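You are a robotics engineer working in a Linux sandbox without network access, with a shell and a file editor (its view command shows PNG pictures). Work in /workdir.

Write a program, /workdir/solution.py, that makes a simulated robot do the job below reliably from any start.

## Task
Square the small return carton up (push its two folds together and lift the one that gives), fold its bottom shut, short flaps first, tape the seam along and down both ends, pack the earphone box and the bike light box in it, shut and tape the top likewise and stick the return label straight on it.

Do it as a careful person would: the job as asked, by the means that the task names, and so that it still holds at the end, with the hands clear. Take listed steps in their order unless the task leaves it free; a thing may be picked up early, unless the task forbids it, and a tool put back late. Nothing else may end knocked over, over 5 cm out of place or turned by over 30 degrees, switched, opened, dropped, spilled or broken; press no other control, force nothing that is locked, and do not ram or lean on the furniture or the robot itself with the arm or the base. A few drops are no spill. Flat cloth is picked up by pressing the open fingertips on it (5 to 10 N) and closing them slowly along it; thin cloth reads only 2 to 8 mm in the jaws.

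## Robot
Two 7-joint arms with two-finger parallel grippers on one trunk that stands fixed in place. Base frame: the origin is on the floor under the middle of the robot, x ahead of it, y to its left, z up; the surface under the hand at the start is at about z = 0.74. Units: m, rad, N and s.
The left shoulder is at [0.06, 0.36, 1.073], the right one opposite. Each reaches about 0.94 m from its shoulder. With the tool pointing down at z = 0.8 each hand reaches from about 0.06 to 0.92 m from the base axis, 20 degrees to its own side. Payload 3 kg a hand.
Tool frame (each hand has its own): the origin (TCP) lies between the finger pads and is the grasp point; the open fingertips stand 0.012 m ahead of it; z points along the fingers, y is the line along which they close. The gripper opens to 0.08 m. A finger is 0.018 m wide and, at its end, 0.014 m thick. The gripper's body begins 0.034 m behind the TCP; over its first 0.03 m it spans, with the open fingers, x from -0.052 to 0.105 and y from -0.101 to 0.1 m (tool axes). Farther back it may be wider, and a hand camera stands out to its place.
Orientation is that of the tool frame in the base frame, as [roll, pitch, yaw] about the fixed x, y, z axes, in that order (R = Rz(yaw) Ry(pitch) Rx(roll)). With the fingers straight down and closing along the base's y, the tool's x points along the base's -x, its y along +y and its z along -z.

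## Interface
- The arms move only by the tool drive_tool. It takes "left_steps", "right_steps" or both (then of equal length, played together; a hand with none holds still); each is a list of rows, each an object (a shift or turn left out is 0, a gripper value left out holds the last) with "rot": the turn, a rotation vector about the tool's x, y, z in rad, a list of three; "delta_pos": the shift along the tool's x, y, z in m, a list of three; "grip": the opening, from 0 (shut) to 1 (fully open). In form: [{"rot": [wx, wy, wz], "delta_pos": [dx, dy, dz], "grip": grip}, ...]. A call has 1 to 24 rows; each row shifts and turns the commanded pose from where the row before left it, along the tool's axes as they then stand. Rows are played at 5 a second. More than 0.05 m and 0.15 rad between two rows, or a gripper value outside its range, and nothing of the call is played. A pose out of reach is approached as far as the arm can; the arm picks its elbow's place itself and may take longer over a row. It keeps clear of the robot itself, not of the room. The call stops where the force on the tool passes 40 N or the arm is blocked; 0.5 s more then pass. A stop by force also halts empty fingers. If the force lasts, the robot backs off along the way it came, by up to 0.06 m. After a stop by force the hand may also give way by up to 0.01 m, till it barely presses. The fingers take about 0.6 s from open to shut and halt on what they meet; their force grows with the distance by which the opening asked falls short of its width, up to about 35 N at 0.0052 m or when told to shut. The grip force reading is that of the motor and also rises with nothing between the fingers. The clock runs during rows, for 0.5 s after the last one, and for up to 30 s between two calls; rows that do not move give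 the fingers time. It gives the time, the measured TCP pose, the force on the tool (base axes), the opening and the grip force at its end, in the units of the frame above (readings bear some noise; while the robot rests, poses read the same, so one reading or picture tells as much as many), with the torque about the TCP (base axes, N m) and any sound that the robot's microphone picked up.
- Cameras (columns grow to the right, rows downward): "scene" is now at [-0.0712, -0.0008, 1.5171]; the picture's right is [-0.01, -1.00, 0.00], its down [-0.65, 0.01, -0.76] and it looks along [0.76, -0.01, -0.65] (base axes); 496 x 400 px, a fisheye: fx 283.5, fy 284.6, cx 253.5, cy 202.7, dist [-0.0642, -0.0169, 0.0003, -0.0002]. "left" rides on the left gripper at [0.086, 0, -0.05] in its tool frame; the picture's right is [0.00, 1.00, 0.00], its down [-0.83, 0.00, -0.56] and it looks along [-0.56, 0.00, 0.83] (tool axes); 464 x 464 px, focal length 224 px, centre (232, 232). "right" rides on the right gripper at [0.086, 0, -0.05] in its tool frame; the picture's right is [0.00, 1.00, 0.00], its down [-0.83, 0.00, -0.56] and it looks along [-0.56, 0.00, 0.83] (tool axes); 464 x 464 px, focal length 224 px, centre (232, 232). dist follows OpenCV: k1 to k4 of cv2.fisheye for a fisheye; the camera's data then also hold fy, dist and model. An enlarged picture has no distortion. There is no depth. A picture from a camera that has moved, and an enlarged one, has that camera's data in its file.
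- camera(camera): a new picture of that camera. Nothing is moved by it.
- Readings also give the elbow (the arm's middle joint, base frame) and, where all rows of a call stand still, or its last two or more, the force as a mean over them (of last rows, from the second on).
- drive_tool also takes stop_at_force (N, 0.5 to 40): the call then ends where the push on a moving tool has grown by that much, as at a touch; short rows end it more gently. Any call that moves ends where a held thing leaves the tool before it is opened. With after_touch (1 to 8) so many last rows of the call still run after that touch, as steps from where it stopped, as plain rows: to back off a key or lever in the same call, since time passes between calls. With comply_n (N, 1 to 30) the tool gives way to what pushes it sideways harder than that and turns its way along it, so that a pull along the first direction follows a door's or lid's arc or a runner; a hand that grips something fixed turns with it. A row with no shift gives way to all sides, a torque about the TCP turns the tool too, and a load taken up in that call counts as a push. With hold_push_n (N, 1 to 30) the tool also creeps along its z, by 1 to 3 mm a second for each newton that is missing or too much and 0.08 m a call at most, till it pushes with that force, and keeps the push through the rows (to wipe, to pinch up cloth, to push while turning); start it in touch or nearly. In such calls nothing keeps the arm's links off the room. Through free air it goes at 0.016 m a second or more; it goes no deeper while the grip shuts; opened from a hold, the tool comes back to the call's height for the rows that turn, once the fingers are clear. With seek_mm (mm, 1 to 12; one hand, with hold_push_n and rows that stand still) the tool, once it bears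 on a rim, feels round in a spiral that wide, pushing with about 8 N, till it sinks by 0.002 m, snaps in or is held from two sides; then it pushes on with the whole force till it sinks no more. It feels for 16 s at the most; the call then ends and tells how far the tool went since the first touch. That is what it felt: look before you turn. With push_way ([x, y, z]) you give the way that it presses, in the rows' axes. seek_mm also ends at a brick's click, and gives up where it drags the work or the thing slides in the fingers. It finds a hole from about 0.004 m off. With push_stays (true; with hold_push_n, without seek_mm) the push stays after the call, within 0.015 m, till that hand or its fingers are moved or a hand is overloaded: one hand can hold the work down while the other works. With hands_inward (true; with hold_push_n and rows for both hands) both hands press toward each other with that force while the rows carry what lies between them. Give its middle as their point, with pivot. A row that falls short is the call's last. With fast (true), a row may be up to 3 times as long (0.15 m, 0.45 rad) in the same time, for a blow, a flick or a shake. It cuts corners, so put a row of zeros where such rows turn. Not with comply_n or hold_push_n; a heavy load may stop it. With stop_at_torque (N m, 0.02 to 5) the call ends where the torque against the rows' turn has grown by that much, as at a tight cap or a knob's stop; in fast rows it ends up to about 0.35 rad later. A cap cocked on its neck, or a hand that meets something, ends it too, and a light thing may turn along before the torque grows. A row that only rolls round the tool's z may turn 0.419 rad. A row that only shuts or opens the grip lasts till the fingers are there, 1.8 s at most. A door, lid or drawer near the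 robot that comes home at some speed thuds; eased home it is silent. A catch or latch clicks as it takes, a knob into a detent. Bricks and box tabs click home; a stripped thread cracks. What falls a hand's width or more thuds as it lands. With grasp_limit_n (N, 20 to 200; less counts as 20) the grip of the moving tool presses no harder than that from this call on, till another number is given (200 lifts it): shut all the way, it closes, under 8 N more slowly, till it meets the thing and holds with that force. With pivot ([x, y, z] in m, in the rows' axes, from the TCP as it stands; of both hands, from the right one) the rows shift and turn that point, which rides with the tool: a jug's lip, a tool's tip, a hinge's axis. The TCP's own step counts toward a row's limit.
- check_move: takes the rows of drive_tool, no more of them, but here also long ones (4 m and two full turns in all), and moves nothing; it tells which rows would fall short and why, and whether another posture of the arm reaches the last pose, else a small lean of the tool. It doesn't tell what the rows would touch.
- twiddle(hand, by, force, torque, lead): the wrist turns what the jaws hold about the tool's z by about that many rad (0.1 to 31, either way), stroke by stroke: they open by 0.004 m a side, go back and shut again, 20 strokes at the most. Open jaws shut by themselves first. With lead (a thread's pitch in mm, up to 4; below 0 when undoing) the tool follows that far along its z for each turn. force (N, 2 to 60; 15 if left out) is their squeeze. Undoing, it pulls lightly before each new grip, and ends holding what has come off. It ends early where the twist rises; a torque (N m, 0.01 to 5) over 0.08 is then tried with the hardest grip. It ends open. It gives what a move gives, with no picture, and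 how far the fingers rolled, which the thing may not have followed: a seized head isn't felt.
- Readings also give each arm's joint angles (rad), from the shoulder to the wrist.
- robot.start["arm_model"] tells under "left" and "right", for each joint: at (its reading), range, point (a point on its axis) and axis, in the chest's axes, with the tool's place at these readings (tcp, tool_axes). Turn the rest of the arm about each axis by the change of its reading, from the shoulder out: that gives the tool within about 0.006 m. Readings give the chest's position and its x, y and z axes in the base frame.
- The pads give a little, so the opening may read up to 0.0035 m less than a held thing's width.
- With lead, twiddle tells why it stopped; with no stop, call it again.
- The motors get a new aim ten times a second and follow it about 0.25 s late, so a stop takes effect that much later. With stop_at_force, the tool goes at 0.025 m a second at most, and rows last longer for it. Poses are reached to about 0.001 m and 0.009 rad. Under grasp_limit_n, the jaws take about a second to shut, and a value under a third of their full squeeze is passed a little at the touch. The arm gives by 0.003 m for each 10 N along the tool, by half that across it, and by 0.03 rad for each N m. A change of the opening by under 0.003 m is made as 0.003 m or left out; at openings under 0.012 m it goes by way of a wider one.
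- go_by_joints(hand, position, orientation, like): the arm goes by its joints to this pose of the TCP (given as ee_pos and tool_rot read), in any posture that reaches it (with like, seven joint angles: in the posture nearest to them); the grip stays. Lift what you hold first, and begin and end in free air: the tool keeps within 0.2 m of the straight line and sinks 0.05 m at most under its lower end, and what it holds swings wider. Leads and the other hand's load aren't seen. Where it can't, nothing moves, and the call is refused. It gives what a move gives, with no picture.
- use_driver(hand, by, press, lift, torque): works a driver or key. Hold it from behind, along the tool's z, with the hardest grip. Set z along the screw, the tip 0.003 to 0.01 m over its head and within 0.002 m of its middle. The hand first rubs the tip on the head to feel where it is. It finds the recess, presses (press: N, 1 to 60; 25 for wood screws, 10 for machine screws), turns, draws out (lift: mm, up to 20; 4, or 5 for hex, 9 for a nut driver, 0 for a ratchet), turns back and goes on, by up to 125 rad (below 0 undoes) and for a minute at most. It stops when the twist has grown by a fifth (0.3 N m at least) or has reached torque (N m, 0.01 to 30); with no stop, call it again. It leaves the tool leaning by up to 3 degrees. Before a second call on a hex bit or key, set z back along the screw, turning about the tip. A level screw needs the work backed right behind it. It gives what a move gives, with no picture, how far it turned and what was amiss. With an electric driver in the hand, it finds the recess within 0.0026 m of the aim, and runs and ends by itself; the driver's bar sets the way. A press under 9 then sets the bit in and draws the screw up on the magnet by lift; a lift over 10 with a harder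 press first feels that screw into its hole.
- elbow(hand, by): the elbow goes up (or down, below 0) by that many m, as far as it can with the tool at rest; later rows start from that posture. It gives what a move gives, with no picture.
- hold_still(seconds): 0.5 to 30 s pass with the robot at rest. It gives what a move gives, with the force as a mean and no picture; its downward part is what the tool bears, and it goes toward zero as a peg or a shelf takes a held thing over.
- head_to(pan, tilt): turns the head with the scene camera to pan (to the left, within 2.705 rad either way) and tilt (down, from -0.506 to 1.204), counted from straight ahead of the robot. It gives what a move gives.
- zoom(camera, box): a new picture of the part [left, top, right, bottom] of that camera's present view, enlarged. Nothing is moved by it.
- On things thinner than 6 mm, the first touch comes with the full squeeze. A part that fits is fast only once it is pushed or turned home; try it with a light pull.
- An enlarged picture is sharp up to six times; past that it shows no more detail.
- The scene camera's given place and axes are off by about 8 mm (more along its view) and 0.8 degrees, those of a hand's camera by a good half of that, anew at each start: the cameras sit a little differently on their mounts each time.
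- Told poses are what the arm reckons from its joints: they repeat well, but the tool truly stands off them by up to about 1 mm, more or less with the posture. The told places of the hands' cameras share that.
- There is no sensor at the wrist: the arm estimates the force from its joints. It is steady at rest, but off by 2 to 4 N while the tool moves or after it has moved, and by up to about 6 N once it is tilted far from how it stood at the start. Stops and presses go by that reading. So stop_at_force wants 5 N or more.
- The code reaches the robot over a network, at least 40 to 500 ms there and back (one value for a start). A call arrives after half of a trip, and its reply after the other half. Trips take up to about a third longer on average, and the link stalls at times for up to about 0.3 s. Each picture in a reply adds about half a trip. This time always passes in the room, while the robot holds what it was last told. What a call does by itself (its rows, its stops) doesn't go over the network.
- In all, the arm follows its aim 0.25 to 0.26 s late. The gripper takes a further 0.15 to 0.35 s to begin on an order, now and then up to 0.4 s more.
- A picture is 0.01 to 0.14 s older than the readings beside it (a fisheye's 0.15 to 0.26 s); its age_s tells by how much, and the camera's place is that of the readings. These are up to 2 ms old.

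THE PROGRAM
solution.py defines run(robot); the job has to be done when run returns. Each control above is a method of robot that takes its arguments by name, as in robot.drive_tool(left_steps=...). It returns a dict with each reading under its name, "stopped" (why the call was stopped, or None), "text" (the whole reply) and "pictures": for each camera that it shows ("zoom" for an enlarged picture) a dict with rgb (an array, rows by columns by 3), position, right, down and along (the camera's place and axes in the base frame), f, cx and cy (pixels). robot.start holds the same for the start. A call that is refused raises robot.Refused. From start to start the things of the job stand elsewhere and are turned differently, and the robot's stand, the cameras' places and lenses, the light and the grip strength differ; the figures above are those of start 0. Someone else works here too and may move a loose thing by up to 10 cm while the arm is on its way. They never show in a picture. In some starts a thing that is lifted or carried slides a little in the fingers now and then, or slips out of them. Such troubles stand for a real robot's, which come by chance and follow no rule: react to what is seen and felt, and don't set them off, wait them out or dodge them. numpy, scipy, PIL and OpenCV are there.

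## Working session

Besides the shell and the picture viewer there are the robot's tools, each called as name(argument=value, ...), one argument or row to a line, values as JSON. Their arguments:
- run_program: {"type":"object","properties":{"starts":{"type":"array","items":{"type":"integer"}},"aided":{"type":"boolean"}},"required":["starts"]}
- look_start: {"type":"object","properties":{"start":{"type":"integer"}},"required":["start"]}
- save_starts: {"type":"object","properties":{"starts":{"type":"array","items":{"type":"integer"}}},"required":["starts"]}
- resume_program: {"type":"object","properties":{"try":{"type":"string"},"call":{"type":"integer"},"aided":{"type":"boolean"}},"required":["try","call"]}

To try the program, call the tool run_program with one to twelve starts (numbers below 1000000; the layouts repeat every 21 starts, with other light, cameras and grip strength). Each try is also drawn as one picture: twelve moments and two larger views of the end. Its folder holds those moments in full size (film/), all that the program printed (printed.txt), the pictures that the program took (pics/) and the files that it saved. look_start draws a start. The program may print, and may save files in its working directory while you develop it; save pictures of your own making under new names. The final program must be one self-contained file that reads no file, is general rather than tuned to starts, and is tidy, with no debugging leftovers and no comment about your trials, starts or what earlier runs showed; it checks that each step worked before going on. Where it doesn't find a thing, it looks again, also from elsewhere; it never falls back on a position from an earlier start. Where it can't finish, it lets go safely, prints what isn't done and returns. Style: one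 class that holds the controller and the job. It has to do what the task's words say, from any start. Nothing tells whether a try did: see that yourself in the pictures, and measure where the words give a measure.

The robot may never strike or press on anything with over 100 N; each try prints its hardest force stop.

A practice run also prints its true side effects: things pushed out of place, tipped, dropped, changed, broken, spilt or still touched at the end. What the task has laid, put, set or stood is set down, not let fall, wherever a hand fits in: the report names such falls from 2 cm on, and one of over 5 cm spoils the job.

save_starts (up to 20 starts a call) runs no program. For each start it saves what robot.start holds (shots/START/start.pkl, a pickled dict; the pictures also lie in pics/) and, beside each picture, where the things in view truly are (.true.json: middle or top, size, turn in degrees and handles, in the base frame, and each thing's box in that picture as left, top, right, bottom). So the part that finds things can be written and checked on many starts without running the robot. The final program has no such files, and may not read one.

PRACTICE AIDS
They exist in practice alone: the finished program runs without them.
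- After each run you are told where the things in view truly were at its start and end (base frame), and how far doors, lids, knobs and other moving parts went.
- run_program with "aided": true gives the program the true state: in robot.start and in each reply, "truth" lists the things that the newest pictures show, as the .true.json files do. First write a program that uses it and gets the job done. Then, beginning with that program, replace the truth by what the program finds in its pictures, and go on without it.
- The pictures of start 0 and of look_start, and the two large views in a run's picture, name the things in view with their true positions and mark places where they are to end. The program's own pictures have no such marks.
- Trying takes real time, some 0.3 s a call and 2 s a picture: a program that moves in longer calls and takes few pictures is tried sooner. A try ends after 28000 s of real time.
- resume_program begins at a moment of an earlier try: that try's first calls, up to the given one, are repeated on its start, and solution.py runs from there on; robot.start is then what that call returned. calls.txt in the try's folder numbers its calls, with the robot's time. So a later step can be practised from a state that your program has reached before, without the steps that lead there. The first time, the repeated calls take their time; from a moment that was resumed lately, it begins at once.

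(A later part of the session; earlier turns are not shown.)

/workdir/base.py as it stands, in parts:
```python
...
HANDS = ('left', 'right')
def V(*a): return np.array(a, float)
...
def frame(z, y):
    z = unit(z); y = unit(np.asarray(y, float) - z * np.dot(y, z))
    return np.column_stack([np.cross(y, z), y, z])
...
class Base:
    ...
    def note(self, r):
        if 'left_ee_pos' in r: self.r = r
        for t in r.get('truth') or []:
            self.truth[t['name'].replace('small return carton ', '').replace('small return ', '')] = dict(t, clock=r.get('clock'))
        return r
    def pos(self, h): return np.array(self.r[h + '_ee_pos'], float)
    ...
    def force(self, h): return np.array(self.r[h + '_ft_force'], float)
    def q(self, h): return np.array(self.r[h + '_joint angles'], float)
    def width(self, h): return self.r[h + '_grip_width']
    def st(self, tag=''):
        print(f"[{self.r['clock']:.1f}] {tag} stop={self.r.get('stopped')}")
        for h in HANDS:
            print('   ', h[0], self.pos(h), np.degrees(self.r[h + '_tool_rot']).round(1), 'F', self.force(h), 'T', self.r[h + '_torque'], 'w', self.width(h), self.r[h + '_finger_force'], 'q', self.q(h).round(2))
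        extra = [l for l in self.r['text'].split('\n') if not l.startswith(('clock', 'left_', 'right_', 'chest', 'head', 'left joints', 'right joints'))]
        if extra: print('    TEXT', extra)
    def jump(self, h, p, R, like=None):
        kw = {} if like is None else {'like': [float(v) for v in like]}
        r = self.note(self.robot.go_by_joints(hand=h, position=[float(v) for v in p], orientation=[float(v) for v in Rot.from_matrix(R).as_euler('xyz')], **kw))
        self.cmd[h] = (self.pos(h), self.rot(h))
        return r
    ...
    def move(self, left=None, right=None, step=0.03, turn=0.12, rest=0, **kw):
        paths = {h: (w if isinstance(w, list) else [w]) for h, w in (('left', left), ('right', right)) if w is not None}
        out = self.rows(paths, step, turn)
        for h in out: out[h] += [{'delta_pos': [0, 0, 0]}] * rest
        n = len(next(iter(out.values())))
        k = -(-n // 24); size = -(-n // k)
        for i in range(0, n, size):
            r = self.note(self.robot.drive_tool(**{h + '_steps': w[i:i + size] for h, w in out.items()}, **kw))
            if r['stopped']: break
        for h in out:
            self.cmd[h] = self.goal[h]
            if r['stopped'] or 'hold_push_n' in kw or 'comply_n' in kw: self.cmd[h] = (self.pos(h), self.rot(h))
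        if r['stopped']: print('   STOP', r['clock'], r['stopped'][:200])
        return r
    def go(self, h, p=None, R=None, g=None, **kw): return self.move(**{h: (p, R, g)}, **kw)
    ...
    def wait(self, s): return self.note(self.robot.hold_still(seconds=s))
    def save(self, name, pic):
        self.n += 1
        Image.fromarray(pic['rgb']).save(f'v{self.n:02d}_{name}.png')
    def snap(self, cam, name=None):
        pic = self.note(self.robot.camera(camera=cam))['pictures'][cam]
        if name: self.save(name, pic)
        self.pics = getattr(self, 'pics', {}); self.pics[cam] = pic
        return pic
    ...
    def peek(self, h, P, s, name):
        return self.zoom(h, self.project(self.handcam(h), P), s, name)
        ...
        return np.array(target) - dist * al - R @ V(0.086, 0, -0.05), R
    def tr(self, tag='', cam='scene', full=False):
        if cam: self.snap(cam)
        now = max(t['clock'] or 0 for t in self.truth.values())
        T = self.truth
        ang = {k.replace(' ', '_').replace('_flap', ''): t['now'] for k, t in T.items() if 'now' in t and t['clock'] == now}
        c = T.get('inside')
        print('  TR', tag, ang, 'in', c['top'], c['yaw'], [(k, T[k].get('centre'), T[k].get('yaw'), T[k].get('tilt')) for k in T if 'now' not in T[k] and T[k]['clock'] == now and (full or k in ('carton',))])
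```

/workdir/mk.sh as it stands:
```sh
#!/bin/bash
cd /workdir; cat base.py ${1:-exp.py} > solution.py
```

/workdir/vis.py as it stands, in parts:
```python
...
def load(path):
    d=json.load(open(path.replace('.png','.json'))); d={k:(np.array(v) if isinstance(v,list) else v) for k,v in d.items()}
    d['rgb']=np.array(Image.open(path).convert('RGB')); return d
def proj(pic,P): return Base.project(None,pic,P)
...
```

View /workdir/tmp/m.png

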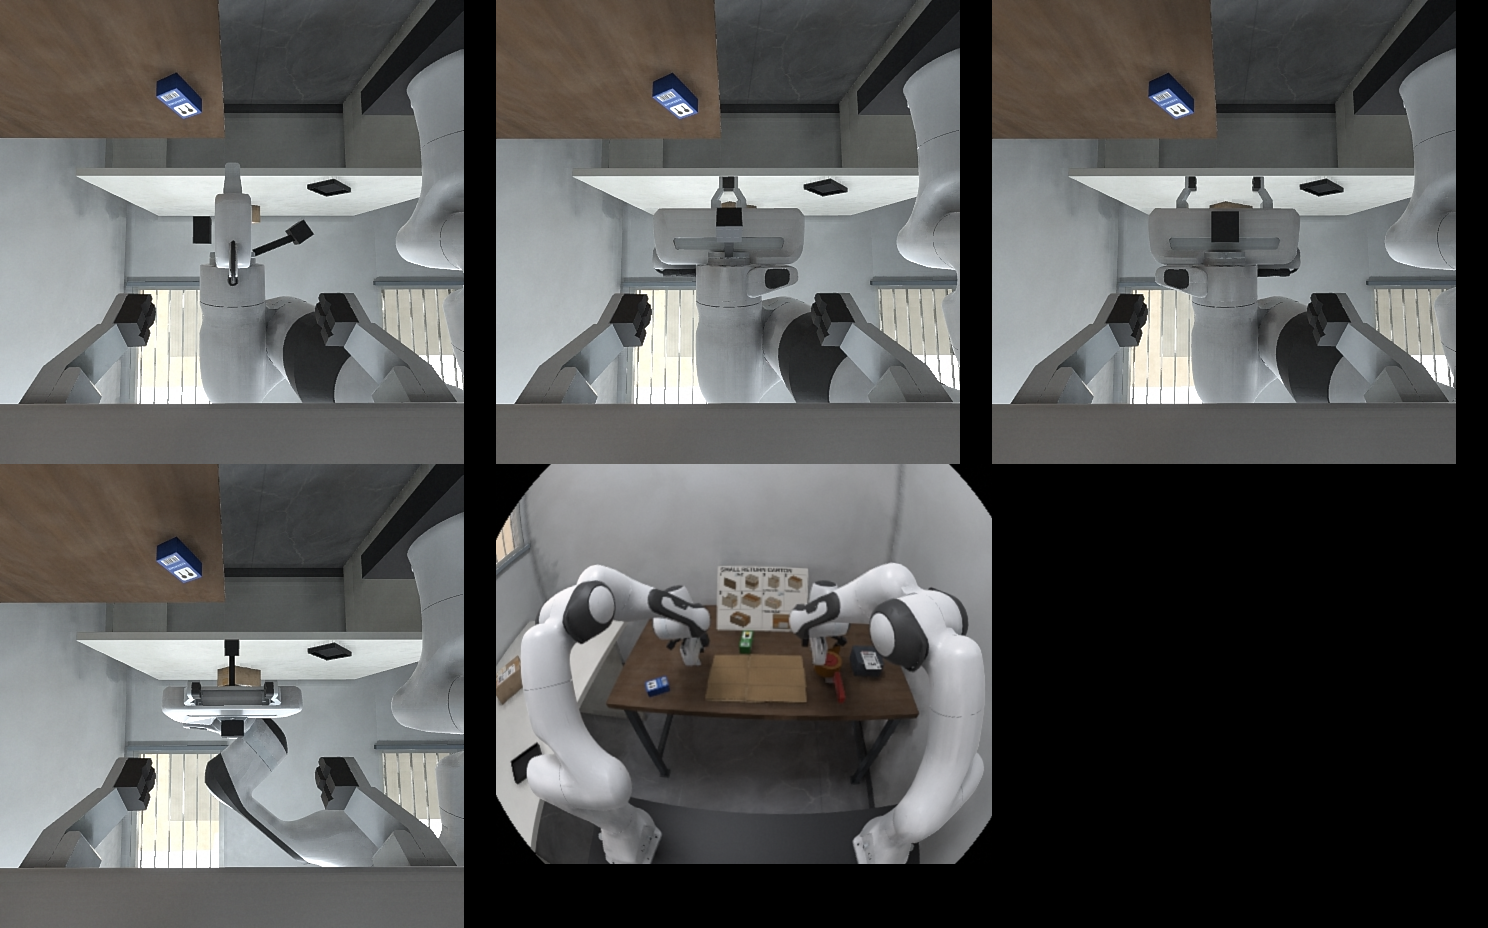

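```bash
cd /workdir && python3 - <<'EOF'
from vis import *
def plane(pic,o,ex,ey,r0,r1,res=0.0005,grid=0.02):
    xs=np.arange(r0[0],r0[1],res); ys=np.arange(r1[0],r1[1],res)
    P=o+ex*xs[None,:,None]+ey*ys[:,None,None]
    uv=proj(pic,P).astype(np.float32)-0.5
    im=cv2.remap(pic['rgb'],uv[...,0],uv[...,1],cv2.INTER_CUBIC); ov=im.copy()
    for x in np.arange(np.ceil(r0[0]/grid)*grid,r0[1],grid):
        c=int(round((x-r0[0])/res)); cv2.line(ov,(c,0),(c,im.shape[0]),(255,0,0),1); cv2.putText(im,'%d'%round(x*1000),(c,10),0,0.35,(255,255,0),1)
    for y in np.arange(np.ceil(r1[0]/grid)*grid,r1[1],grid):
        c=int(round((y-r1[0])/res)); cv2.line(ov,(0,c),(im.shape[1],c),(255,0,0),1); cv2.putText(im,'%d'%round(y*1000),(0,c),0,0.35,(255,255,0),1)
    return cv2.addWeighted(im,0.75,ov,0.25,0)
d='runs/007_start3/pics/'
o=V(0.5,0.25,1.0)
a=plane(load(d+'003_right.png'),o,V(-1,0,0),V(0,0,1),(-0.1,0.13),(-0.03,0.25))
b=plane(load(d+'006_right.png'),o,V(-1,0,0),V(0,0,1),(-0.13,0.13),(-0.03,0.25))
c=plane(load(d+'010_right.png'),o,V(-1,0,0),V(0,0,1),(-0.13,0.13),(-0.03,0.25))
Image.fromarray(np.hstack([a,b,c])).save('tmp/m.png')
EOF
```

```text
(no output)
```

View /workdir/tmp/m.png

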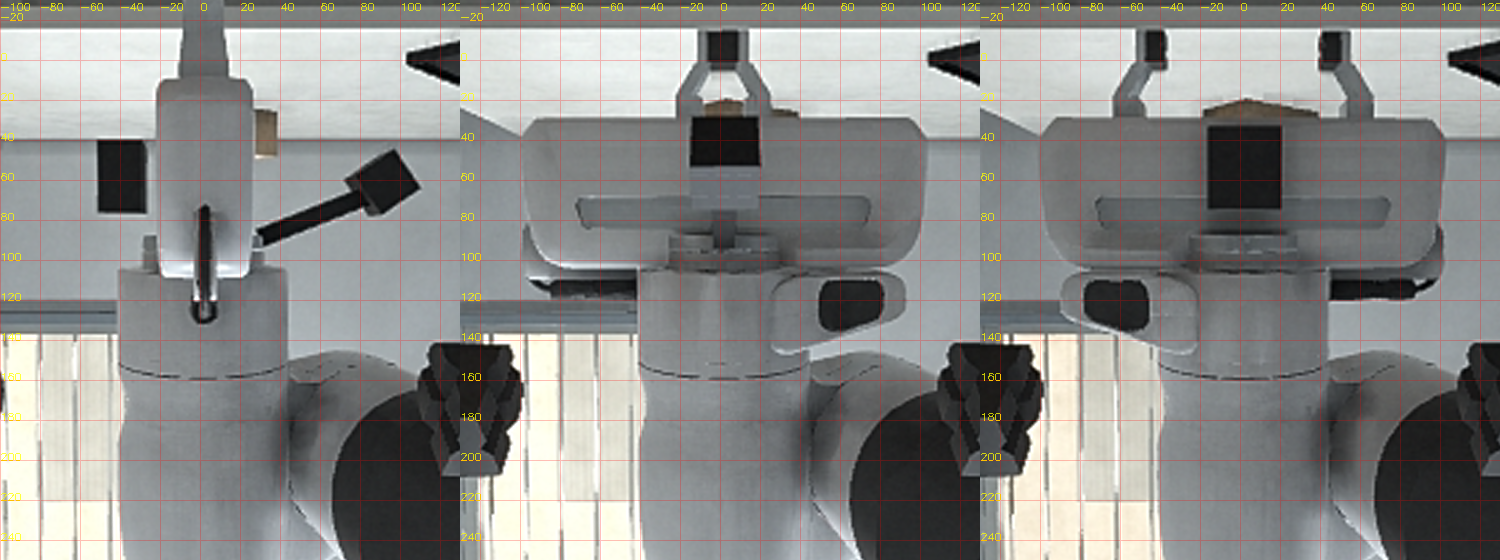

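```bash
cd /workdir
python3 - <<'EOF'
s=open('base.py').read()
i=s.index("    def st(self"); j=s.index("    def jump")
s=s[:i]+'''    def st(self, tag='', hands=HANDS, q=False):
        print(f"[{self.r['clock']:.1f}] {tag}", ' | '.join(f"{h[0]} {self.pos(h)} F{self.force(h)} w{self.width(h)}" + (f" q{self.q(h).round(2)}" if q else '') for h in hands))
'''+s[j:]
s=s.replace("""        if r['stopped']: print('   STOP', r['clock'], r['stopped'][:200])
""","""        if r['stopped'] and 'as was asked' not in r['stopped']: print('   STOP', r['clock'], r['stopped'][:160])
        extra = [l for l in r['text'].split('\\n') if not l.startswith(('clock', 'left_', 'right_', 'chest', 'head', 'left joints', 'right joints', 'stop'))]
        if extra: print('    TEXT', r['clock'], [e[:200] for e in extra])
""")
open('base.py','w').write(s)
EOF
cat > exp.py <<'EOF'
def run(robot):
    b=Base(robot)
    b.note(robot.head_to(pan=0.05,tilt=0.75))
    def lean(t): return frame([0,-np.sin(np.radians(t)),-np.cos(np.radians(t))],[1,0,0])
    RL=lean(20); RR=lean(0)
    b.move(left=(V(0.695,0.24,0.85),RL,0.055),right=(V(0.68,-0.175,0.87),RR,0.04),step=0.04)
    b.move(left=(V(0.695,0.235,0.7555),RL),right=(V(0.68,-0.172,0.7535),RR),step=0.02,rest=2); b.st('down')
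    b.go('left',V(0.695,0.229,0.7555),step=0.003,rest=2); b.st('l'); b.tr()
    b.go('right',V(0.68,-0.155,0.7535),step=0.002,stop_at_force=5); b.st('touch'); b.wait(0.5); b.st(); b.tr()
    p0=b.cmd['right'][0].copy()
    def arc(th): 
        th=np.radians(th); t0=np.radians(2)
        return p0+V(0,0.152*(np.cos(t0)-np.cos(th)),0.152*(np.sin(th)-np.sin(t0)))
    b.move(right=[(arc(t),) for t in range(3,16,1)],rest=2); b.st('15'); b.tr()
    b.move(right=[(arc(t),) for t in range(18,61,3)],rest=2); b.st('60'); b.tr(); b.snap('scene','60')
    b.move(right=[(arc(t)-V(0,0.01,0),) for t in range(57,9,-3)],rest=2); b.st('back 12'); b.tr(); b.snap('scene','back')
    b.move(right=[(arc(t),) for t in range(12,61,3)],rest=2); b.st('60'); b.tr()
    pl=b.cmd['left'][0].copy()
    b.move(right=[(arc(t),) for t in range(63,91,3)],left=[(pl+V(0,-0.001*k/10,0.003*k),lean(20+3*k)) for k in range(1,11)],rest=2); b.st('90',q=True); b.tr(); b.snap('scene','90')
    b.move(right=[(arc(t)-V(0,0.01,0),) for t in range(87,29,-3)],rest=2); b.st('back 30'); b.tr(); b.snap('scene','back')
EOF
./mk.sh
```

```text
(no output)
```

run_program(
  starts=[3],
  aided=true,
)

```text
start 3: the program ran to its end; ended at 38 s after 24 calls; force stops 0; side effects: none; picture: runs/008_start3/film.png
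truly, at the start (base frame, m): earphone box middle [0.612, 0.407, 0.757], turned 27.0 degrees; small return carton inside top [0.653, 0.105, 0.818], turned -90.0 degrees; bike light box middle [0.892, 0.083, 0.76], turned -93.0 degrees; return label middle [0.738, -0.425, 0.815], turned -90.0 degrees; red tape gun middle [0.719, -0.262, 0.769], turned 0.0 degrees; small return carton back bottom flap middle [0.609, -0.045, 0.751], turned to 0.0 degrees (shut 90.0, open 0.0); small return carton back wall middle [0.695, -0.045, 0.751], turned to 178.0 degrees (shut 90.0, open 0.0); small return carton left bottom flap middle [0.613, 0.14, 0.748], turned to 0.0 degrees (shut 90.0, open 0.0); small return carton back top flap middle [0.781, -0.045, 0.751], turned to 0.0 degrees (shut 90.0, open 0.0); small return carton front bottom flap middle [0.609, 0.105, 0.742], turned to 0.0 degrees (shut 90.0, open 0.0); label feeder middle [0.771, -0.425, 0.777], turned -90.0 degrees; small return carton left wall middle [0.695, 0.14, 0.748], turned to 2.0 degrees (shut 90.0, open 0.0); small return carton left top flap middle [0.777, 0.14, 0.748], turned to 0.0 degrees (shut 90.0, open 0.0); small return carton front top flap middle [0.781, 0.105, 0.742], turned to 0.0 degrees (shut 90.0, open 0.0)
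truly, at the end (base frame, m): earphone box middle [0.612, 0.407, 0.757], turned 27.0 degrees; small return carton inside top [0.653, 0.109, 0.818], turned -90.0 degrees; bike light box middle [0.892, 0.083, 0.76], turned -93.0 degrees; return label middle [0.738, -0.425, 0.815], turned -90.0 degrees; small return carton left wall middle [0.696, 0.144, 0.748], turned to 2.0 degrees (shut 90.0, open 0.0); small return carton left bottom flap middle [0.613, 0.144, 0.748], turned to 0.0 degrees (shut 90.0, open 0.0); small return carton left top flap middle [0.778, 0.143, 0.748], turned to 0.0 degrees (shut 90.0, open 0.0); small return carton back wall middle [0.695, -0.042, 0.751], turned to 178.0 degrees (shut 90.0, open 0.0); red tape gun middle [0.719, -0.262, 0.769], turned 0.0 degrees; small return carton back bottom flap middle [0.608, -0.041, 0.751], turned to 0.0 degrees (shut 90.0, open 0.0); small return carton front bottom flap middle [0.609, 0.109, 0.742], turned to 0.0 degrees (shut 90.0, open 0.0); small return carton back top flap middle [0.781, -0.042, 0.751], turned to 0.0 degrees (shut 90.0, open 0.0); label feeder middle [0.771, -0.425, 0.777], turned -90.0 degrees; carton leaflet middle [1.099, 0.02, 0.873], turned -90.0 degrees
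truly, parts that move: small return carton back bottom flap turns from 90 (shut) to 0 (open) degrees: 0 at the start, 0 to 0 on the way, 0 at the end; small return carton back wall turns from 90 (shut) to 0 (open) degrees: 178 at the start, 178 to 178 on the way, 178 at the end; small return carton left bottom flap turns from 90 (shut) to 0 (open) degrees: 0 at the start, 0 to 0 on the way, 0 at the end; small return carton back top flap turns from 90 (shut) to 0 (open) degrees: 0 at the start, 0 to 0 on the way, 0 at the end; small return carton front bottom flap turns from 90 (shut) to 0 (open) degrees: 0 at the start, 0 to 0 on the way, 0 at the end; small return carton left wall turns from 90 (shut) to 0 (open) degrees: 2 at the start, 2 to 2 on the way, 2 at the end; small return carton left top flap turns from 90 (shut) to 0 (open) degrees: 0 at the start, 0 to 0 on the way, 0 at the end; small return carton front top flap turns from 90 (shut) to 0 (open) degrees: 0 at the start, 0 to 0 on the way, 0 at the end
[6.7] down l [0.6952 0.2348 0.7552] F[-0.5  2.1  1.3] w0.055 | r [ 0.6794 -0.1723  0.7535] F[-0.1  0.8  0.9] w0.0402
[8.1] l l [0.6951 0.229  0.7554] F[-0.6  2.9  0.4] w0.055 | r [ 0.6794 -0.1722  0.7538] F[-0.1  0.8  0.9] w0.0402
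  TR  {} in [0.653, 0.105, 0.818] -90.0 []
[10.6] touch l [0.6951 0.2307 0.7553] F[-0.7  3.3  0.1] w0.055 | r [ 0.6801 -0.1605  0.7536] F[ 0.8 -0.1  0. ] w0.0402
[11.7]  l [0.6951 0.2307 0.7552] F[-0.6  3.4  0.3] w0.055 | r [ 0.6802 -0.1605  0.7536] F[ 0.9 -0.2 -0.1] w0.0402
  TR  {} in [0.653, 0.108, 0.819] -90.0 []
[15.5] 15 l [0.695  0.2305 0.7557] F[-1.   2.5  1.7] w0.055 | r [ 0.6794 -0.1548  0.7872] F[ 2.4  0.8 -2.2] w0.0402
  TR  {} in [0.653, 0.109, 0.818] -90.0 []
[19.6] 60 l [0.695  0.2305 0.7557] F[-1.   2.3  1.6] w0.055 | r [ 0.68   -0.0851  0.8809] F[ 2.   1.1 -0.2] w0.0402
  TR  {} in [0.653, 0.109, 0.818] -90.0 []
[24.3] back 12 l [0.695  0.2305 0.7556] F[-0.9  2.5  1.5] w0.055 | r [ 0.6802 -0.1671  0.7804] F[-0.3  1.   1.5] w0.0402
  TR  {} in [0.653, 0.109, 0.818] -90.0 []
[29.1] 60 l [0.695  0.2305 0.7556] F[-0.8  2.3  1.3] w0.055 | r [ 0.6797 -0.0845  0.8803] F[ 0.4  0.2 -1. ] w0.0402
  TR  {} in [0.653, 0.109, 0.818] -90.0 []
[32.3] 90 l [0.6952 0.2291 0.7859] F[-0.1  1.5  1.1] w0.055 q[-0.43  0.89  0.53  1.76  0.7   0.77 -2.2 ] | r [ 0.6799 -0.0094  0.9012] F[1.1 0.6 0.8] w0.0402 q[ 0.59  0.69 -0.1   1.5   0.08  0.96  2.05]
  TR  {} in [0.653, 0.109, 0.818] -90.0 []
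[37.8] back 30 l [0.6952 0.229  0.7859] F[-0.1  1.7  1.5] w0.055 | r [ 0.6798 -0.1502  0.8248] F[ 0.9  1.5 -0.3] w0.0402
  TR  {} in [0.653, 0.109, 0.818] -90.0 []
```

```bash
cd /workdir && python3 - <<'EOF'
s=open('base.py').read()
s=s.replace("""        for t in r.get('truth') or []:
""","""        self.tick = getattr(self, 'tick', 0) + 1
        for t in r.get('truth') or []:
""").replace("clock=r.get('clock'))","clock=self.tick)")
open('base.py','w').write(s)
s=open('exp.py').read()
s=s.replace("""    p0=b.cmd['right'][0].copy()
""","""    for k in range(3):
        b.go('right',b.cmd['right'][0]+V(0,0.001,0),rest=3); b.st('pre')
    b.tr()
    p0=b.cmd['right'][0].copy()
""").replace("V(0,0.01,0)","V(0,0.013,0)")
open('exp.py','w').write(s)
EOF
./mk.sh
```

```text
(no output)
```

run_program(
  starts=[3],
  aided=true,
)

```text
start 3: the program ran to its end; ended at 42 s after 28 calls; force stops 1, the hardest at 43 N; side effects: none; picture: runs/009_start3/film.png
truly, at the start (base frame, m): earphone box middle [0.612, 0.407, 0.757], turned 27.0 degrees; small return carton inside top [0.653, 0.105, 0.818], turned -90.0 degrees; bike light box middle [0.892, 0.083, 0.76], turned -93.0 degrees; return label middle [0.738, -0.425, 0.815], turned -90.0 degrees; red tape gun middle [0.719, -0.262, 0.769], turned 0.0 degrees; small return carton back bottom flap middle [0.609, -0.045, 0.751], turned to 0.0 degrees (shut 90.0, open 0.0); small return carton back wall middle [0.695, -0.045, 0.751], turned to 178.0 degrees (shut 90.0, open 0.0); small return carton left bottom flap middle [0.613, 0.14, 0.748], turned to 0.0 degrees (shut 90.0, open 0.0); small return carton back top flap middle [0.781, -0.045, 0.751], turned to 0.0 degrees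 (shut 90.0, open 0.0); small return carton front bottom flap middle [0.609, 0.105, 0.742], turned to 0.0 degrees (shut 90.0, open 0.0); label feeder middle [0.771, -0.425, 0.777], turned -90.0 degrees; small return carton left wall middle [0.695, 0.14, 0.748], turned to 2.0 degrees (shut 90.0, open 0.0); small return carton left top flap middle [0.777, 0.14, 0.748], turned to 0.0 degrees (shut 90.0, open 0.0); small return carton front top flap middle [0.781, 0.105, 0.742], turned to 0.0 degrees (shut 90.0, open 0.0)
truly, at the end (base frame, m): earphone box middle [0.612, 0.407, 0.757], turned 27.0 degrees; small return carton inside top [0.655, 0.124, 0.819], turned -90.0 degrees; bike light box middle [0.892, 0.083, 0.76], turned -93.0 degrees; return label middle [0.738, -0.425, 0.815], turned -90.0 degrees; small return carton left wall middle [0.697, 0.16, 0.748], turned to 2.0 degrees (shut 90.0, open 0.0); small return carton left top flap middle [0.779, 0.16, 0.748], turned to 0.3 degrees (shut 90.0, open 0.0); small return carton left bottom flap middle [0.614, 0.159, 0.748], turned to 0.2 degrees (shut 90.0, open 0.0); red tape gun middle [0.719, -0.262, 0.769], turned 0.0 degrees; small return carton back wall middle [0.697, -0.025, 0.751], turned to 178.0 degrees (shut 90.0, open 0.0); small return carton front bottom flap middle [0.611, 0.124, 0.742], turned to 0.1 degrees (shut 90.0, open 0.0); small return carton back bottom flap middle [0.611, -0.026, 0.751], turned to 0.4 degrees (shut 90.0, open 0.0); small return carton back top flap middle [0.784, -0.025, 0.751], turned to 0.0 degrees (shut 90.0, open 0.0); label feeder middle [0.771, -0.425, 0.777], turned -90.0 degrees; carton leaflet middle [1.099, 0.02, 0.873], turned -90.0 degrees
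truly, parts that move: small return carton back bottom flap turns from 90 (shut) to 0 (open) degrees: 0 at the start, 0 to 0.4 on the way, 0.4 at the end; small return carton back wall turns from 90 (shut) to 0 (open) degrees: 178 at the start, 178 to 178 on the way, 178 at the end; small return carton left bottom flap turns from 90 (shut) to 0 (open) degrees: 0 at the start, 0 to 0.2 on the way, 0.2 at the end; small return carton back top flap turns from 90 (shut) to 0 (open) degrees: 0 at the start, 0 to 0 on the way, 0 at the end; small return carton front bottom flap turns from 90 (shut) to 0 (open) degrees: 0 at the start, 0 to 0.1 on the way, 0.1 at the end; small return carton left wall turns from 90 (shut) to 0 (open) degrees: 2 at the start, 2 to 2 on the way, 2 at the end; small return carton left top flap turns from 90 (shut) to 0 (open) degrees: 0 at the start, 0 to 0.3 on the way, 0.3 at the end; small return carton front top flap turns from 90 (shut) to 0 (open) degrees: 0 at the start, -0.1 to 0 on the way, -0 at the end
. ] w0.055 | r [ 0.68   -0.1592  0.7534] F[-0.6 -3.3 -0.8] w0.0402
[16.1] pre l [0.6953 0.232  0.7553] F[-0.7  6.5  0.1] w0.055 | r [ 0.68   -0.1587  0.7537] F[-0.4 -2.8 -0.1] w0.0402
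  TR  {'back_bottom': 0.0, 'back_wall': 178.0, 'left_bottom': 0.0, 'back_top': 0.0, 'front_bottom': -0.0, 'left_wall': 2.0, 'left_top': 0.0, 'front_top': 0.0} in [0.653, 0.109, 0.82] -90.0 []
[19.8] 15 l [0.6955 0.2334 0.755 ] F[-0.5  9.2 -1. ] w0.055 | r [ 0.6794 -0.1557  0.7874] F[ 1.3 -6.1 -2.2] w0.0402
  TR  {'back_bottom': 0.0, 'back_wall': 178.0, 'left_bottom': 0.0, 'back_top': 0.0, 'front_bottom': -0.0, 'left_wall': 2.0, 'left_top': 0.0, 'front_top': 0.0} in [0.653, 0.118, 0.83] -90.0 []
   STOP 23.3 stopped in row 14 (right hand): the force on the tool passed its limit at 43 N (the readings are from after the stop); the commanded pose is now the measured on
[23.3] 60 l [0.6972 0.2481 0.7546] F[-0.5  2.2  0.5] w0.055 | r [ 0.6834 -0.1198  0.8703] F[-0.1  0.7  0.9] w0.0402
  TR  {'back_bottom': 0.4, 'back_wall': 178.0, 'left_bottom': 0.2, 'back_top': 0.0, 'front_bottom': 0.1, 'left_wall': 2.0, 'left_top': 0.3, 'front_top': -0.0} in [0.655, 0.124, 0.819] -90.0 []
[27.9] back 12 l [0.6975 0.2496 0.7547] F[-0.3  1.9  0.2] w0.055 | r [ 0.6808 -0.1686  0.7804] F[1.1 0.8 2.5] w0.0402
  TR  {'back_bottom': 0.4, 'back_wall': 178.0, 'left_bottom': 0.2, 'back_top': 0.0, 'front_bottom': 0.1, 'left_wall': 2.0, 'left_top': 0.3, 'front_top': -0.0} in [0.655, 0.124, 0.819] -90.0 []
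[32.8] 60 l [0.6974 0.2496 0.7547] F[-0.2  1.9  0.2] w0.055 | r [ 0.6806 -0.0832  0.8809] F[ 1.1  0.1 -0.1] w0.0402
  TR  {'back_bottom': 0.4, 'back_wall': 178.0, 'left_bottom': 0.2, 'back_top': 0.0, 'front_bottom': 0.1, 'left_wall': 2.0, 'left_top': 0.3, 'front_top': -0.0} in [0.655, 0.124, 0.819] -90.0 []
[36.0] 90 l [0.6974 0.248  0.7843] F[-0.7  2.1  0.6] w0.055 q[-0.43  0.88  0.5   1.75  0.69  0.78 -2.19] | r [ 0.6811 -0.0069  0.9013] F[ 2.2  0.1 -1.1] w0.0402 q[ 0.6   0.7  -0.1   1.48  0.07  0.98  2.06]
  TR  {'back_bottom': 0.4, 'back_wall': 178.0, 'left_bottom': 0.2, 'back_top': 0.0, 'front_bottom': 0.1, 'left_wall': 2.0, 'left_top': 0.3, 'front_top': -0.0} in [0.655, 0.124, 0.819] -90.0 []
[41.4] back 30 l [0.6974 0.248  0.7843] F[-0.6  2.   0.5] w0.055 | r [ 0.6808 -0.1515  0.8247] F[ 1.2  1.  -0.4] w0.0402
  TR  {'back_bottom': 0.4, 'back_wall': 178.0, 'left_bottom': 0.2, 'back_top': 0.0, 'front_bottom': 0.1, 'left_wall': 2.0, 'left_top': 0.3, 'front_top': -0.0} in [0.655, 0.124, 0.819] -90.0 []
```

```bash
cd /workdir && python3 - <<'EOF'
s=open('base.py').read()
i=s.index("    def tr(self")
s=s[:i]+'''    def tr(self, tag='', cam='scene', full=False):
        if cam: self.snap(cam)
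        now = max(t['clock'] or 0 for t in self.truth.values())
        T = self.truth
        ang = ' '.join(f"{k[0]}{k.split()[1][0]}={t['now']:g}" for k, t in sorted(T.items()) if 'now' in t and t['clock'] == now and (full or t['now']))
        c = T.get('inside')
        print('  TR', tag, ang, 'in', c['top'], c['yaw'], [(k, T[k].get('centre'), T[k].get('yaw'), T[k].get('tilt')) for k in T if 'now' not in T[k] and k != 'inside' and T[k]['clock'] == now and (full or k in ('carton',))])
'''
open('base.py','w').write(s)
EOF
cat > exp.py <<'EOF'
def run(robot):
    b=Base(robot)
    b.note(robot.head_to(pan=0.05,tilt=0.75))
    def lean(t): return frame([0,-np.sin(np.radians(t)),-np.cos(np.radians(t))],[1,0,0])
    b.move(left=(V(0.695,0.24,0.85),lean(0),0.055),right=(V(0.68,-0.175,0.87),lean(0),0.04),step=0.04)
    first=True
    for tl,trr,pre in [(0,0,[0.001,0.002,0.004,0.008]),(-8,8,[0.0015,0.004,0.008]),(8,8,[0.0015,0.004,0.008]),(8,-8,[0.0015,0.004])]:
        print('== lean',tl,trr)
        b.tr()
        yc=b.truth['inside']['top'][1]
        zl=0.7405+0.012*np.cos(np.radians(tl))+0.009*abs(np.sin(np.radians(tl)))+0.0005
        zr=0.7405+0.012*np.cos(np.radians(trr))+0.009*abs(np.sin(np.radians(trr)))+0.0005
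        b.move(left=(V(0.695,yc+0.13,zl),lean(tl)),right=(V(0.68,yc-0.278,zr),lean(trr)),step=0.02,rest=2)
        b.go('left',V(0.695,yc+0.1195,zl),step=0.003,rest=2)
        b.go('right',V(0.68,yc-0.25,zr),step=0.002,stop_at_force=6); b.st('touch')
        p0=b.cmd['right'][0].copy()
        if first: b.peek('right',p0+V(0,0.01,-0.005),45,'fold'); first=False
        for d in pre:
            b.go('right',p0+V(0,d,0),step=0.002,rest=3); b.st('pre %g'%d); b.tr()
            b.go('right',p0+V(0,d+0.0003,0.012),step=0.002,rest=3); b.st('  up'); b.tr()
            if b.truth['left wall']['now']>2: b.snap('scene','open')
            b.go('right',p0+V(0,-0.002,0.012),step=0.002)
            b.go('right',p0+V(0,-0.002,0),step=0.004)
        b.move(left=(b.pos('left')+V(0,0.01,0.005),),right=(b.pos('right')+V(0,-0.008,0.005),))
EOF
./mk.sh
```

```text
(no output)
```

run_program(
  starts=[3],
  aided=true,
)

```text
start 3: the program ran to its end; ended at 119 s after 95 calls; force stops 0; side effects: none; picture: runs/010_start3/film.png
truly, at the start (base frame, m): earphone box middle [0.612, 0.407, 0.757], turned 27.0 degrees; small return carton inside top [0.653, 0.105, 0.818], turned -90.0 degrees; bike light box middle [0.892, 0.083, 0.76], turned -93.0 degrees; return label middle [0.738, -0.425, 0.815], turned -90.0 degrees; red tape gun middle [0.719, -0.262, 0.769], turned 0.0 degrees; small return carton back bottom flap middle [0.609, -0.045, 0.751], turned to 0.0 degrees (shut 90.0, open 0.0); small return carton back wall middle [0.695, -0.045, 0.751], turned to 178.0 degrees (shut 90.0, open 0.0); small return carton left bottom flap middle [0.613, 0.14, 0.748], turned to 0.0 degrees (shut 90.0, open 0.0); small return carton back top flap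 middle [0.781, -0.045, 0.751], turned to 0.0 degrees (shut 90.0, open 0.0); small return carton front bottom flap middle [0.609, 0.105, 0.742], turned to 0.0 degrees (shut 90.0, open 0.0); label feeder middle [0.771, -0.425, 0.777], turned -90.0 degrees; small return carton left wall middle [0.695, 0.14, 0.748], turned to 2.0 degrees (shut 90.0, open 0.0); small return carton left top flap middle [0.777, 0.14, 0.748], turned to 0.0 degrees (shut 90.0, open 0.0); small return carton front top flap middle [0.781, 0.105, 0.742], turned to 0.0 degrees (shut 90.0, open 0.0)
truly, at the end (base frame, m): earphone box middle [0.612, 0.407, 0.757], turned 27.0 degrees; small return carton inside top [0.651, 0.113, 0.818], turned -90.0 degrees; bike light box middle [0.892, 0.083, 0.76], turned -93.0 degrees; return label middle [0.738, -0.425, 0.815], turned -90.0 degrees; small return carton left wall middle [0.693, 0.148, 0.748], turned to 2.0 degrees (shut 90.0, open 0.0); red tape gun middle [0.719, -0.262, 0.769], turned 0.0 degrees; small return carton left top flap middle [0.776, 0.148, 0.748], turned to 0.2 degrees (shut 90.0, open 0.0); small return carton left bottom flap middle [0.611, 0.148, 0.748], turned to 0.2 degrees (shut 90.0, open 0.0); small return carton back wall middle [0.693, -0.037, 0.751], turned to 178.0 degrees (shut 90.0, open 0.0); small return carton back bottom flap middle [0.607, -0.037, 0.751], turned to 0.4 degrees (shut 90.0, open 0.0); small return carton front bottom flap middle [0.607, 0.113, 0.742], turned to 0.0 degrees (shut 90.0, open 0.0); small return carton back top flap middle [0.779, -0.037, 0.751], turned to 0.4 degrees (shut 90.0, open 0.0); label feeder middle [0.771, -0.425, 0.777], turned -90.0 degrees
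truly, parts that move: small return carton back bottom flap turns from 90 (shut) to 0 (open) degrees: 0 at the start, 0 to 0.5 on the way, 0.4 at the end; small return carton back wall turns from 90 (shut) to 0 (open) degrees: 178 at the start, 178 to 178 on the way, 178 at the end; small return carton left bottom flap turns from 90 (shut) to 0 (open) degrees: 0 at the start, 0 to 0.2 on the way, 0.2 at the end; small return carton back top flap turns from 90 (shut) to 0 (open) degrees: 0 at the start, 0 to 0.5 on the way, 0.4 at the end; small return carton front bottom flap turns from 90 (shut) to 0 (open) degrees: 0 at the start, 0 to 0 on the way, 0 at the end; small return carton left wall turns from 90 (shut) to 0 (open) degrees: 2 at the start, 2 to 2 on the way, 2 at the end; small return carton left top flap turns from 90 (shut) to 0 (open) degrees: 0 at the start, 0 to 0.2 on the way, 0.2 at the end; small return carton front top flap turns from 90 (shut) to 0 (open) degrees: 0 at the start, 0 to 0 on the way, 0 at the end
. ] w0.0402
  TR  bb=0.3 bt=0.3 bw=178 lb=0.1 lt=0.1 lw=2 in [0.65, 0.114, 0.822] -90.0 []
== lean 8 8
  TR  bb=0.3 bt=0.3 bw=178 lb=0.1 lt=0.1 lw=2 in [0.65, 0.108, 0.818] -90.0 []
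[75.1] touch l [0.6947 0.2308 0.7537] F[1.2 2.  0.2] w0.055 | r [ 0.6791 -0.1581  0.7543] F[ 0.7 -0.5  2. ] w0.0402
[76.5] pre 0.0015 l [0.6948 0.2313 0.7537] F[1.2 3.3 0.2] w0.055 | r [ 0.6792 -0.1575  0.7547] F[ 0.9 -2.2  2.5] w0.0402
  TR  bb=0.3 bt=0.3 bw=178 lb=0.1 lt=0.1 lw=2 in [0.651, 0.111, 0.819] -90.0 []
[79.2]   up l [0.6948 0.231  0.7536] F[1.1 2.9 0. ] w0.055 | r [ 0.6799 -0.1575  0.7666] F[ 0.4 -0.5 -1.2] w0.0402
  TR  bb=0.3 bt=0.3 bw=178 lb=0.1 lt=0.1 lw=2 in [0.652, 0.113, 0.822] -90.0 []
[83.4] pre 0.004 l [0.6949 0.2323 0.7536] F[ 1.2  4.1 -0.3] w0.055 | r [ 0.6791 -0.1562  0.7538] F[ 0.5 -4.8  2.3] w0.0402
  TR  bb=0.4 bt=0.4 bw=178 lb=0.1 lt=0.1 lw=2 in [0.651, 0.112, 0.819] -90.0 []
[86.2]   up l [0.6949 0.2325 0.7536] F[ 1.2  4.5 -0.3] w0.055 | r [ 0.6789 -0.1555  0.765 ] F[ 0.9 -3.1  0.6] w0.0402
  TR  bb=0.4 bt=0.4 bw=178 lb=0.1 lt=0.1 lw=2 in [0.651, 0.115, 0.822] -90.0 []
[91.1] pre 0.008 l [0.6949 0.2344 0.7538] F[0.5 7.4 0.2] w0.055 | r [ 0.6796 -0.1539  0.7536] F[ 0.5 -7.3  1. ] w0.0402
  TR  bb=0.5 bt=0.5 bw=178 lb=0.1 lt=0.1 lw=2 in [0.652, 0.114, 0.819] -90.0 []
[93.9]   up l [0.6949 0.2345 0.7538] F[0.4 7.6 0.2] w0.055 | r [ 0.6795 -0.1531  0.7656] F[-0.5 -6.5  0. ] w0.0402
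  TR  bb=0.5 bt=0.5 bw=178 lb=0.1 lt=0.1 lw=2 in [0.652, 0.117, 0.822] -90.0 []
== lean 8 -8
  TR  bb=0.5 bt=0.5 bw=178 lb=0.2 lt=0.2 lw=2 in [0.651, 0.11, 0.818] -90.0 []
[103.8] touch l [0.695  0.2339 0.7537] F[0.  2.1 0.9] w0.055 | r [ 0.6804 -0.1567  0.754 ] F[ 0.3 -1.8 -0.2] w0.0402
[105.2] pre 0.0015 l [0.695  0.2343 0.7535] F[0.2 3.8 0.6] w0.055 | r [ 0.6803 -0.1561  0.7541] F[ 0.2 -3.4 -0.2] w0.0402
  TR  bb=0.5 bt=0.5 bw=178 lb=0.2 lt=0.2 lw=2 in [0.651, 0.114, 0.818] -90.0 []
[108.0]   up l [0.6951 0.2344 0.7535] F[0.  4.1 0.5] w0.055 | r [ 0.6808 -0.1555  0.7661] F[ 1.7 -1.8 -2.4] w0.0402
  TR  bb=0.5 bt=0.5 bw=178 lb=0.2 lt=0.2 lw=2 in [0.651, 0.117, 0.822] -90.0 []
[112.1] pre 0.004 l [0.6954 0.2354 0.7536] F[-0.2  4.2  0.4] w0.055 | r [ 0.6811 -0.1549  0.7545] F[ 1.6 -4.4  0.3] w0.0402
  TR  bb=0.5 bt=0.5 bw=178 lb=0.2 lt=0.2 lw=2 in [0.652, 0.115, 0.818] -90.0 []
[114.9]   up l [0.6954 0.2354 0.7536] F[-0.2  4.2  0.3] w0.055 | r [ 0.6812 -0.1546  0.7668] F[ 1.2 -2.7 -1.4] w0.0402
  TR  bb=0.5 bt=0.5 bw=178 lb=0.2 lt=0.2 lw=2 in [0.652, 0.118, 0.822] -90.0 []
```

```bash
cd /workdir; cat $(ls -d runs/*/ | tail -1)printed.txt | head -32
```

```text
== lean 0 0
  TR  bw=178 lw=2 in [0.653, 0.105, 0.818] -90.0 []
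[10.9] touch l [0.6948 0.2252 0.7526] F[-0.4  2.2  0. ] w0.055 | r [ 0.6803 -0.1627  0.7535] F[ 1.7  0.7 -1.2] w0.0402
[12.7] pre 0.001 l [0.6948 0.2257 0.7526] F[-0.4  3.1  0.2] w0.055 | r [ 0.6804 -0.1622  0.7535] F[ 2.  -0.9 -1.4] w0.0402
  TR  bw=178 lw=2 in [0.653, 0.107, 0.818] -90.0 []
[15.4]   up l [0.6948 0.2257 0.7526] F[-0.4  3.6  0. ] w0.055 | r [ 0.6796 -0.1617  0.7653] F[ 1.  -1.3 -1.3] w0.0402
  TR  bw=178 lw=2 in [0.653, 0.109, 0.822] -90.0 []
[19.4] pre 0.002 l [0.6948 0.2263 0.7526] F[-0.5  3.7 -0.2] w0.055 | r [ 0.6798 -0.1613  0.7527] F[ 0.  -3.1  1.7] w0.0402
  TR  bb=0.1 bt=0.1 bw=178 lw=2 in [0.653, 0.107, 0.819] -90.0 []
[22.1]   up l [0.6948 0.2264 0.7525] F[-0.7  3.7 -0.2] w0.055 | r [ 0.6793 -0.161   0.7642] F[ 0.5 -1.5  0.2] w0.0402
  TR  bb=0.1 bt=0.1 bw=178 lw=2 in [0.652, 0.11, 0.822] -90.0 []
[26.5] pre 0.004 l [0.6948 0.2267 0.7528] F[-0.7  4.   0. ] w0.055 | r [ 0.6803 -0.1604  0.7531] F[ 1.  -3.1 -0.1] w0.0402
  TR  bb=0.1 bt=0.1 bw=178 lw=2 in [0.652, 0.108, 0.819] -90.0 []
[29.3]   up l [0.6948 0.2269 0.7527] F[-0.6  4.3 -0.3] w0.055 | r [ 0.6799 -0.1601  0.7646] F[ 0.3 -1.3 -1.1] w0.0402
  TR  bb=0.1 bt=0.1 bw=178 lw=2 in [0.652, 0.111, 0.822] -90.0 []
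[34.2] pre 0.008 l [0.6951 0.2289 0.7527] F[-0.4  6.4  0.1] w0.055 | r [ 0.6806 -0.1585  0.753 ] F[ 1.5 -7.1  3.1] w0.0402
  TR  bb=0.2 bt=0.2 bw=178 lb=0.1 lt=0.1 lw=2 in [0.652, 0.11, 0.819] -90.0 []
[37.0]   up l [0.695  0.229  0.7526] F[-1.   6.7  0.2] w0.055 | r [ 0.6795 -0.1582  0.7642] F[ 0.3 -5.2 -0.8] w0.0402
  TR  bb=0.2 bt=0.2 bw=178 lb=0.1 lt=0.1 lw=2 in [0.652, 0.112, 0.821] -90.0 []
== lean -8 8
  TR  bb=0.2 bt=0.2 bw=178 lb=0.1 lt=0.1 lw=2 in [0.651, 0.106, 0.818] -90.0 []
[46.4] touch l [0.6949 0.2265 0.7539] F[-1.1 -0.3  0. ] w0.055 | r [ 0.6799 -0.162   0.7533] F[ 1.1  0.9 -0.2] w0.0402
[47.8] pre 0.0015 l [0.6949 0.2265 0.7539] F[-1.1 -0.2  0. ] w0.055 | r [ 0.6797 -0.1612  0.7535] F[0.9 0.8 0.4] w0.0402
  TR  bb=0.2 bt=0.2 bw=178 lb=0.1 lt=0.1 lw=2 in [0.651, 0.108, 0.818] -90.0 []
[50.5]   up l [0.6949 0.2266 0.7539] F[-1.1 -0.3  0. ] w0.055 | r [ 0.6797 -0.1607  0.7652] F[ 0.5  0.5 -0.8] w0.0402
  TR  bb=0.2 bt=0.2 bw=178 lb=0.1 lt=0.1 lw=2 in [0.651, 0.108, 0.818] -90.0 []
[54.7] pre 0.004 l [0.6949 0.2273 0.7541] F[-1.   2.1  0.5] w0.055 | r [ 0.6794 -0.1589  0.7537] F[ 1.3 -3.1  2. ] w0.0402
  TR  bb=0.2 bt=0.2 bw=178 lb=0.1 lt=0.1 lw=2 in [0.651, 0.11, 0.818] -90.0 []
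[57.4]   up l [0.6949 0.2273 0.7541] F[-1.2  2.3  0.6] w0.055 | r [ 0.6791 -0.1588  0.7651] F[ 0.4 -3.2 -1.3] w0.0402
  TR  bb=0.2 bt=0.2 bw=178 lb=0.1 lt=0.1 lw=2 in [0.651, 0.112, 0.822] -90.0 []
[62.4] pre 0.008 l [0.6951 0.2292 0.7542] F[-0.9  3.8  1.2] w0.055 | r [ 0.6799 -0.1572  0.7534] F[ 0.3 -5.5  2. ] w0.0402
  TR  bb=0.3 bt=0.3 bw=178 lb=0.1 lt=0.1 lw=2 in [0.65, 0.111, 0.818] -90.0 []
```

```bash
cd /workdir
cat > exp.py <<'EOF'
def run(robot):
    b=Base(robot)
    b.note(robot.head_to(pan=0.05,tilt=0.75))
    def lean(t): return frame([0,-np.sin(np.radians(t)),-np.cos(np.radians(t))],[1,0,0])
    b.move(left=(V(0.695,0.24,0.85),lean(0),0.04),right=(V(0.695,-0.175,0.87),lean(0),0.04),step=0.04)
    for tl,trr,el,er in [(0,0,0.001,0.001),(11,-11,0.0038,0.009),(6,-11,0.0025,0.0095)]:
        print('== lean',tl,trr)
        b.tr()
        yc=b.truth['inside']['top'][1]
        zl=0.74+el+0.012*np.cos(np.radians(tl))-0.009*abs(np.sin(np.radians(tl)))
        zr=0.74+er+0.012*np.cos(np.radians(trr))-0.009*abs(np.sin(np.radians(trr)))
        b.move(left=(V(0.695,yc+0.13,zl),lean(tl)),right=(V(0.695,yc-0.278,zr),lean(trr)),step=0.02,rest=2)
        b.go('left',V(0.695,yc+0.1205,zl),step=0.003,rest=2)
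        b.go('right',V(0.695,yc-0.25,zr),step=0.002,stop_at_force=6); b.st('touch')
        p0=b.cmd['right'][0].copy(); l0=b.cmd['left'][0].copy()
        for d in [0.006,0.012,0.018,0.024,0.030]:
            b.move(right=(p0+V(0,d/2,0),),left=(l0-V(0,d/2,0),),step=0.001,rest=2)
            r=b.go('right',p0+V(0,d/2,0.006),step=0.002,rest=3); b.st('up %g'%d); b.tr()
            print(np.degrees(b.r['left_tool_rot']).round(1),np.degrees(b.r['right_tool_rot']).round(1))
            if b.truth['left wall']['now']>2 or r['stopped']: break
        if b.truth['left wall']['now']>2:
            b.go('right',b.cmd['right'][0]+V(0,0,0.03),step=0.003,rest=3); b.st('more'); b.tr()
        b.move(left=(l0+V(0,0.01,0.005),),right=(p0+V(0,-0.008,0.01),),step=0.003); b.tr('released')
EOF
./mk.sh
```

```text
(no output)
```

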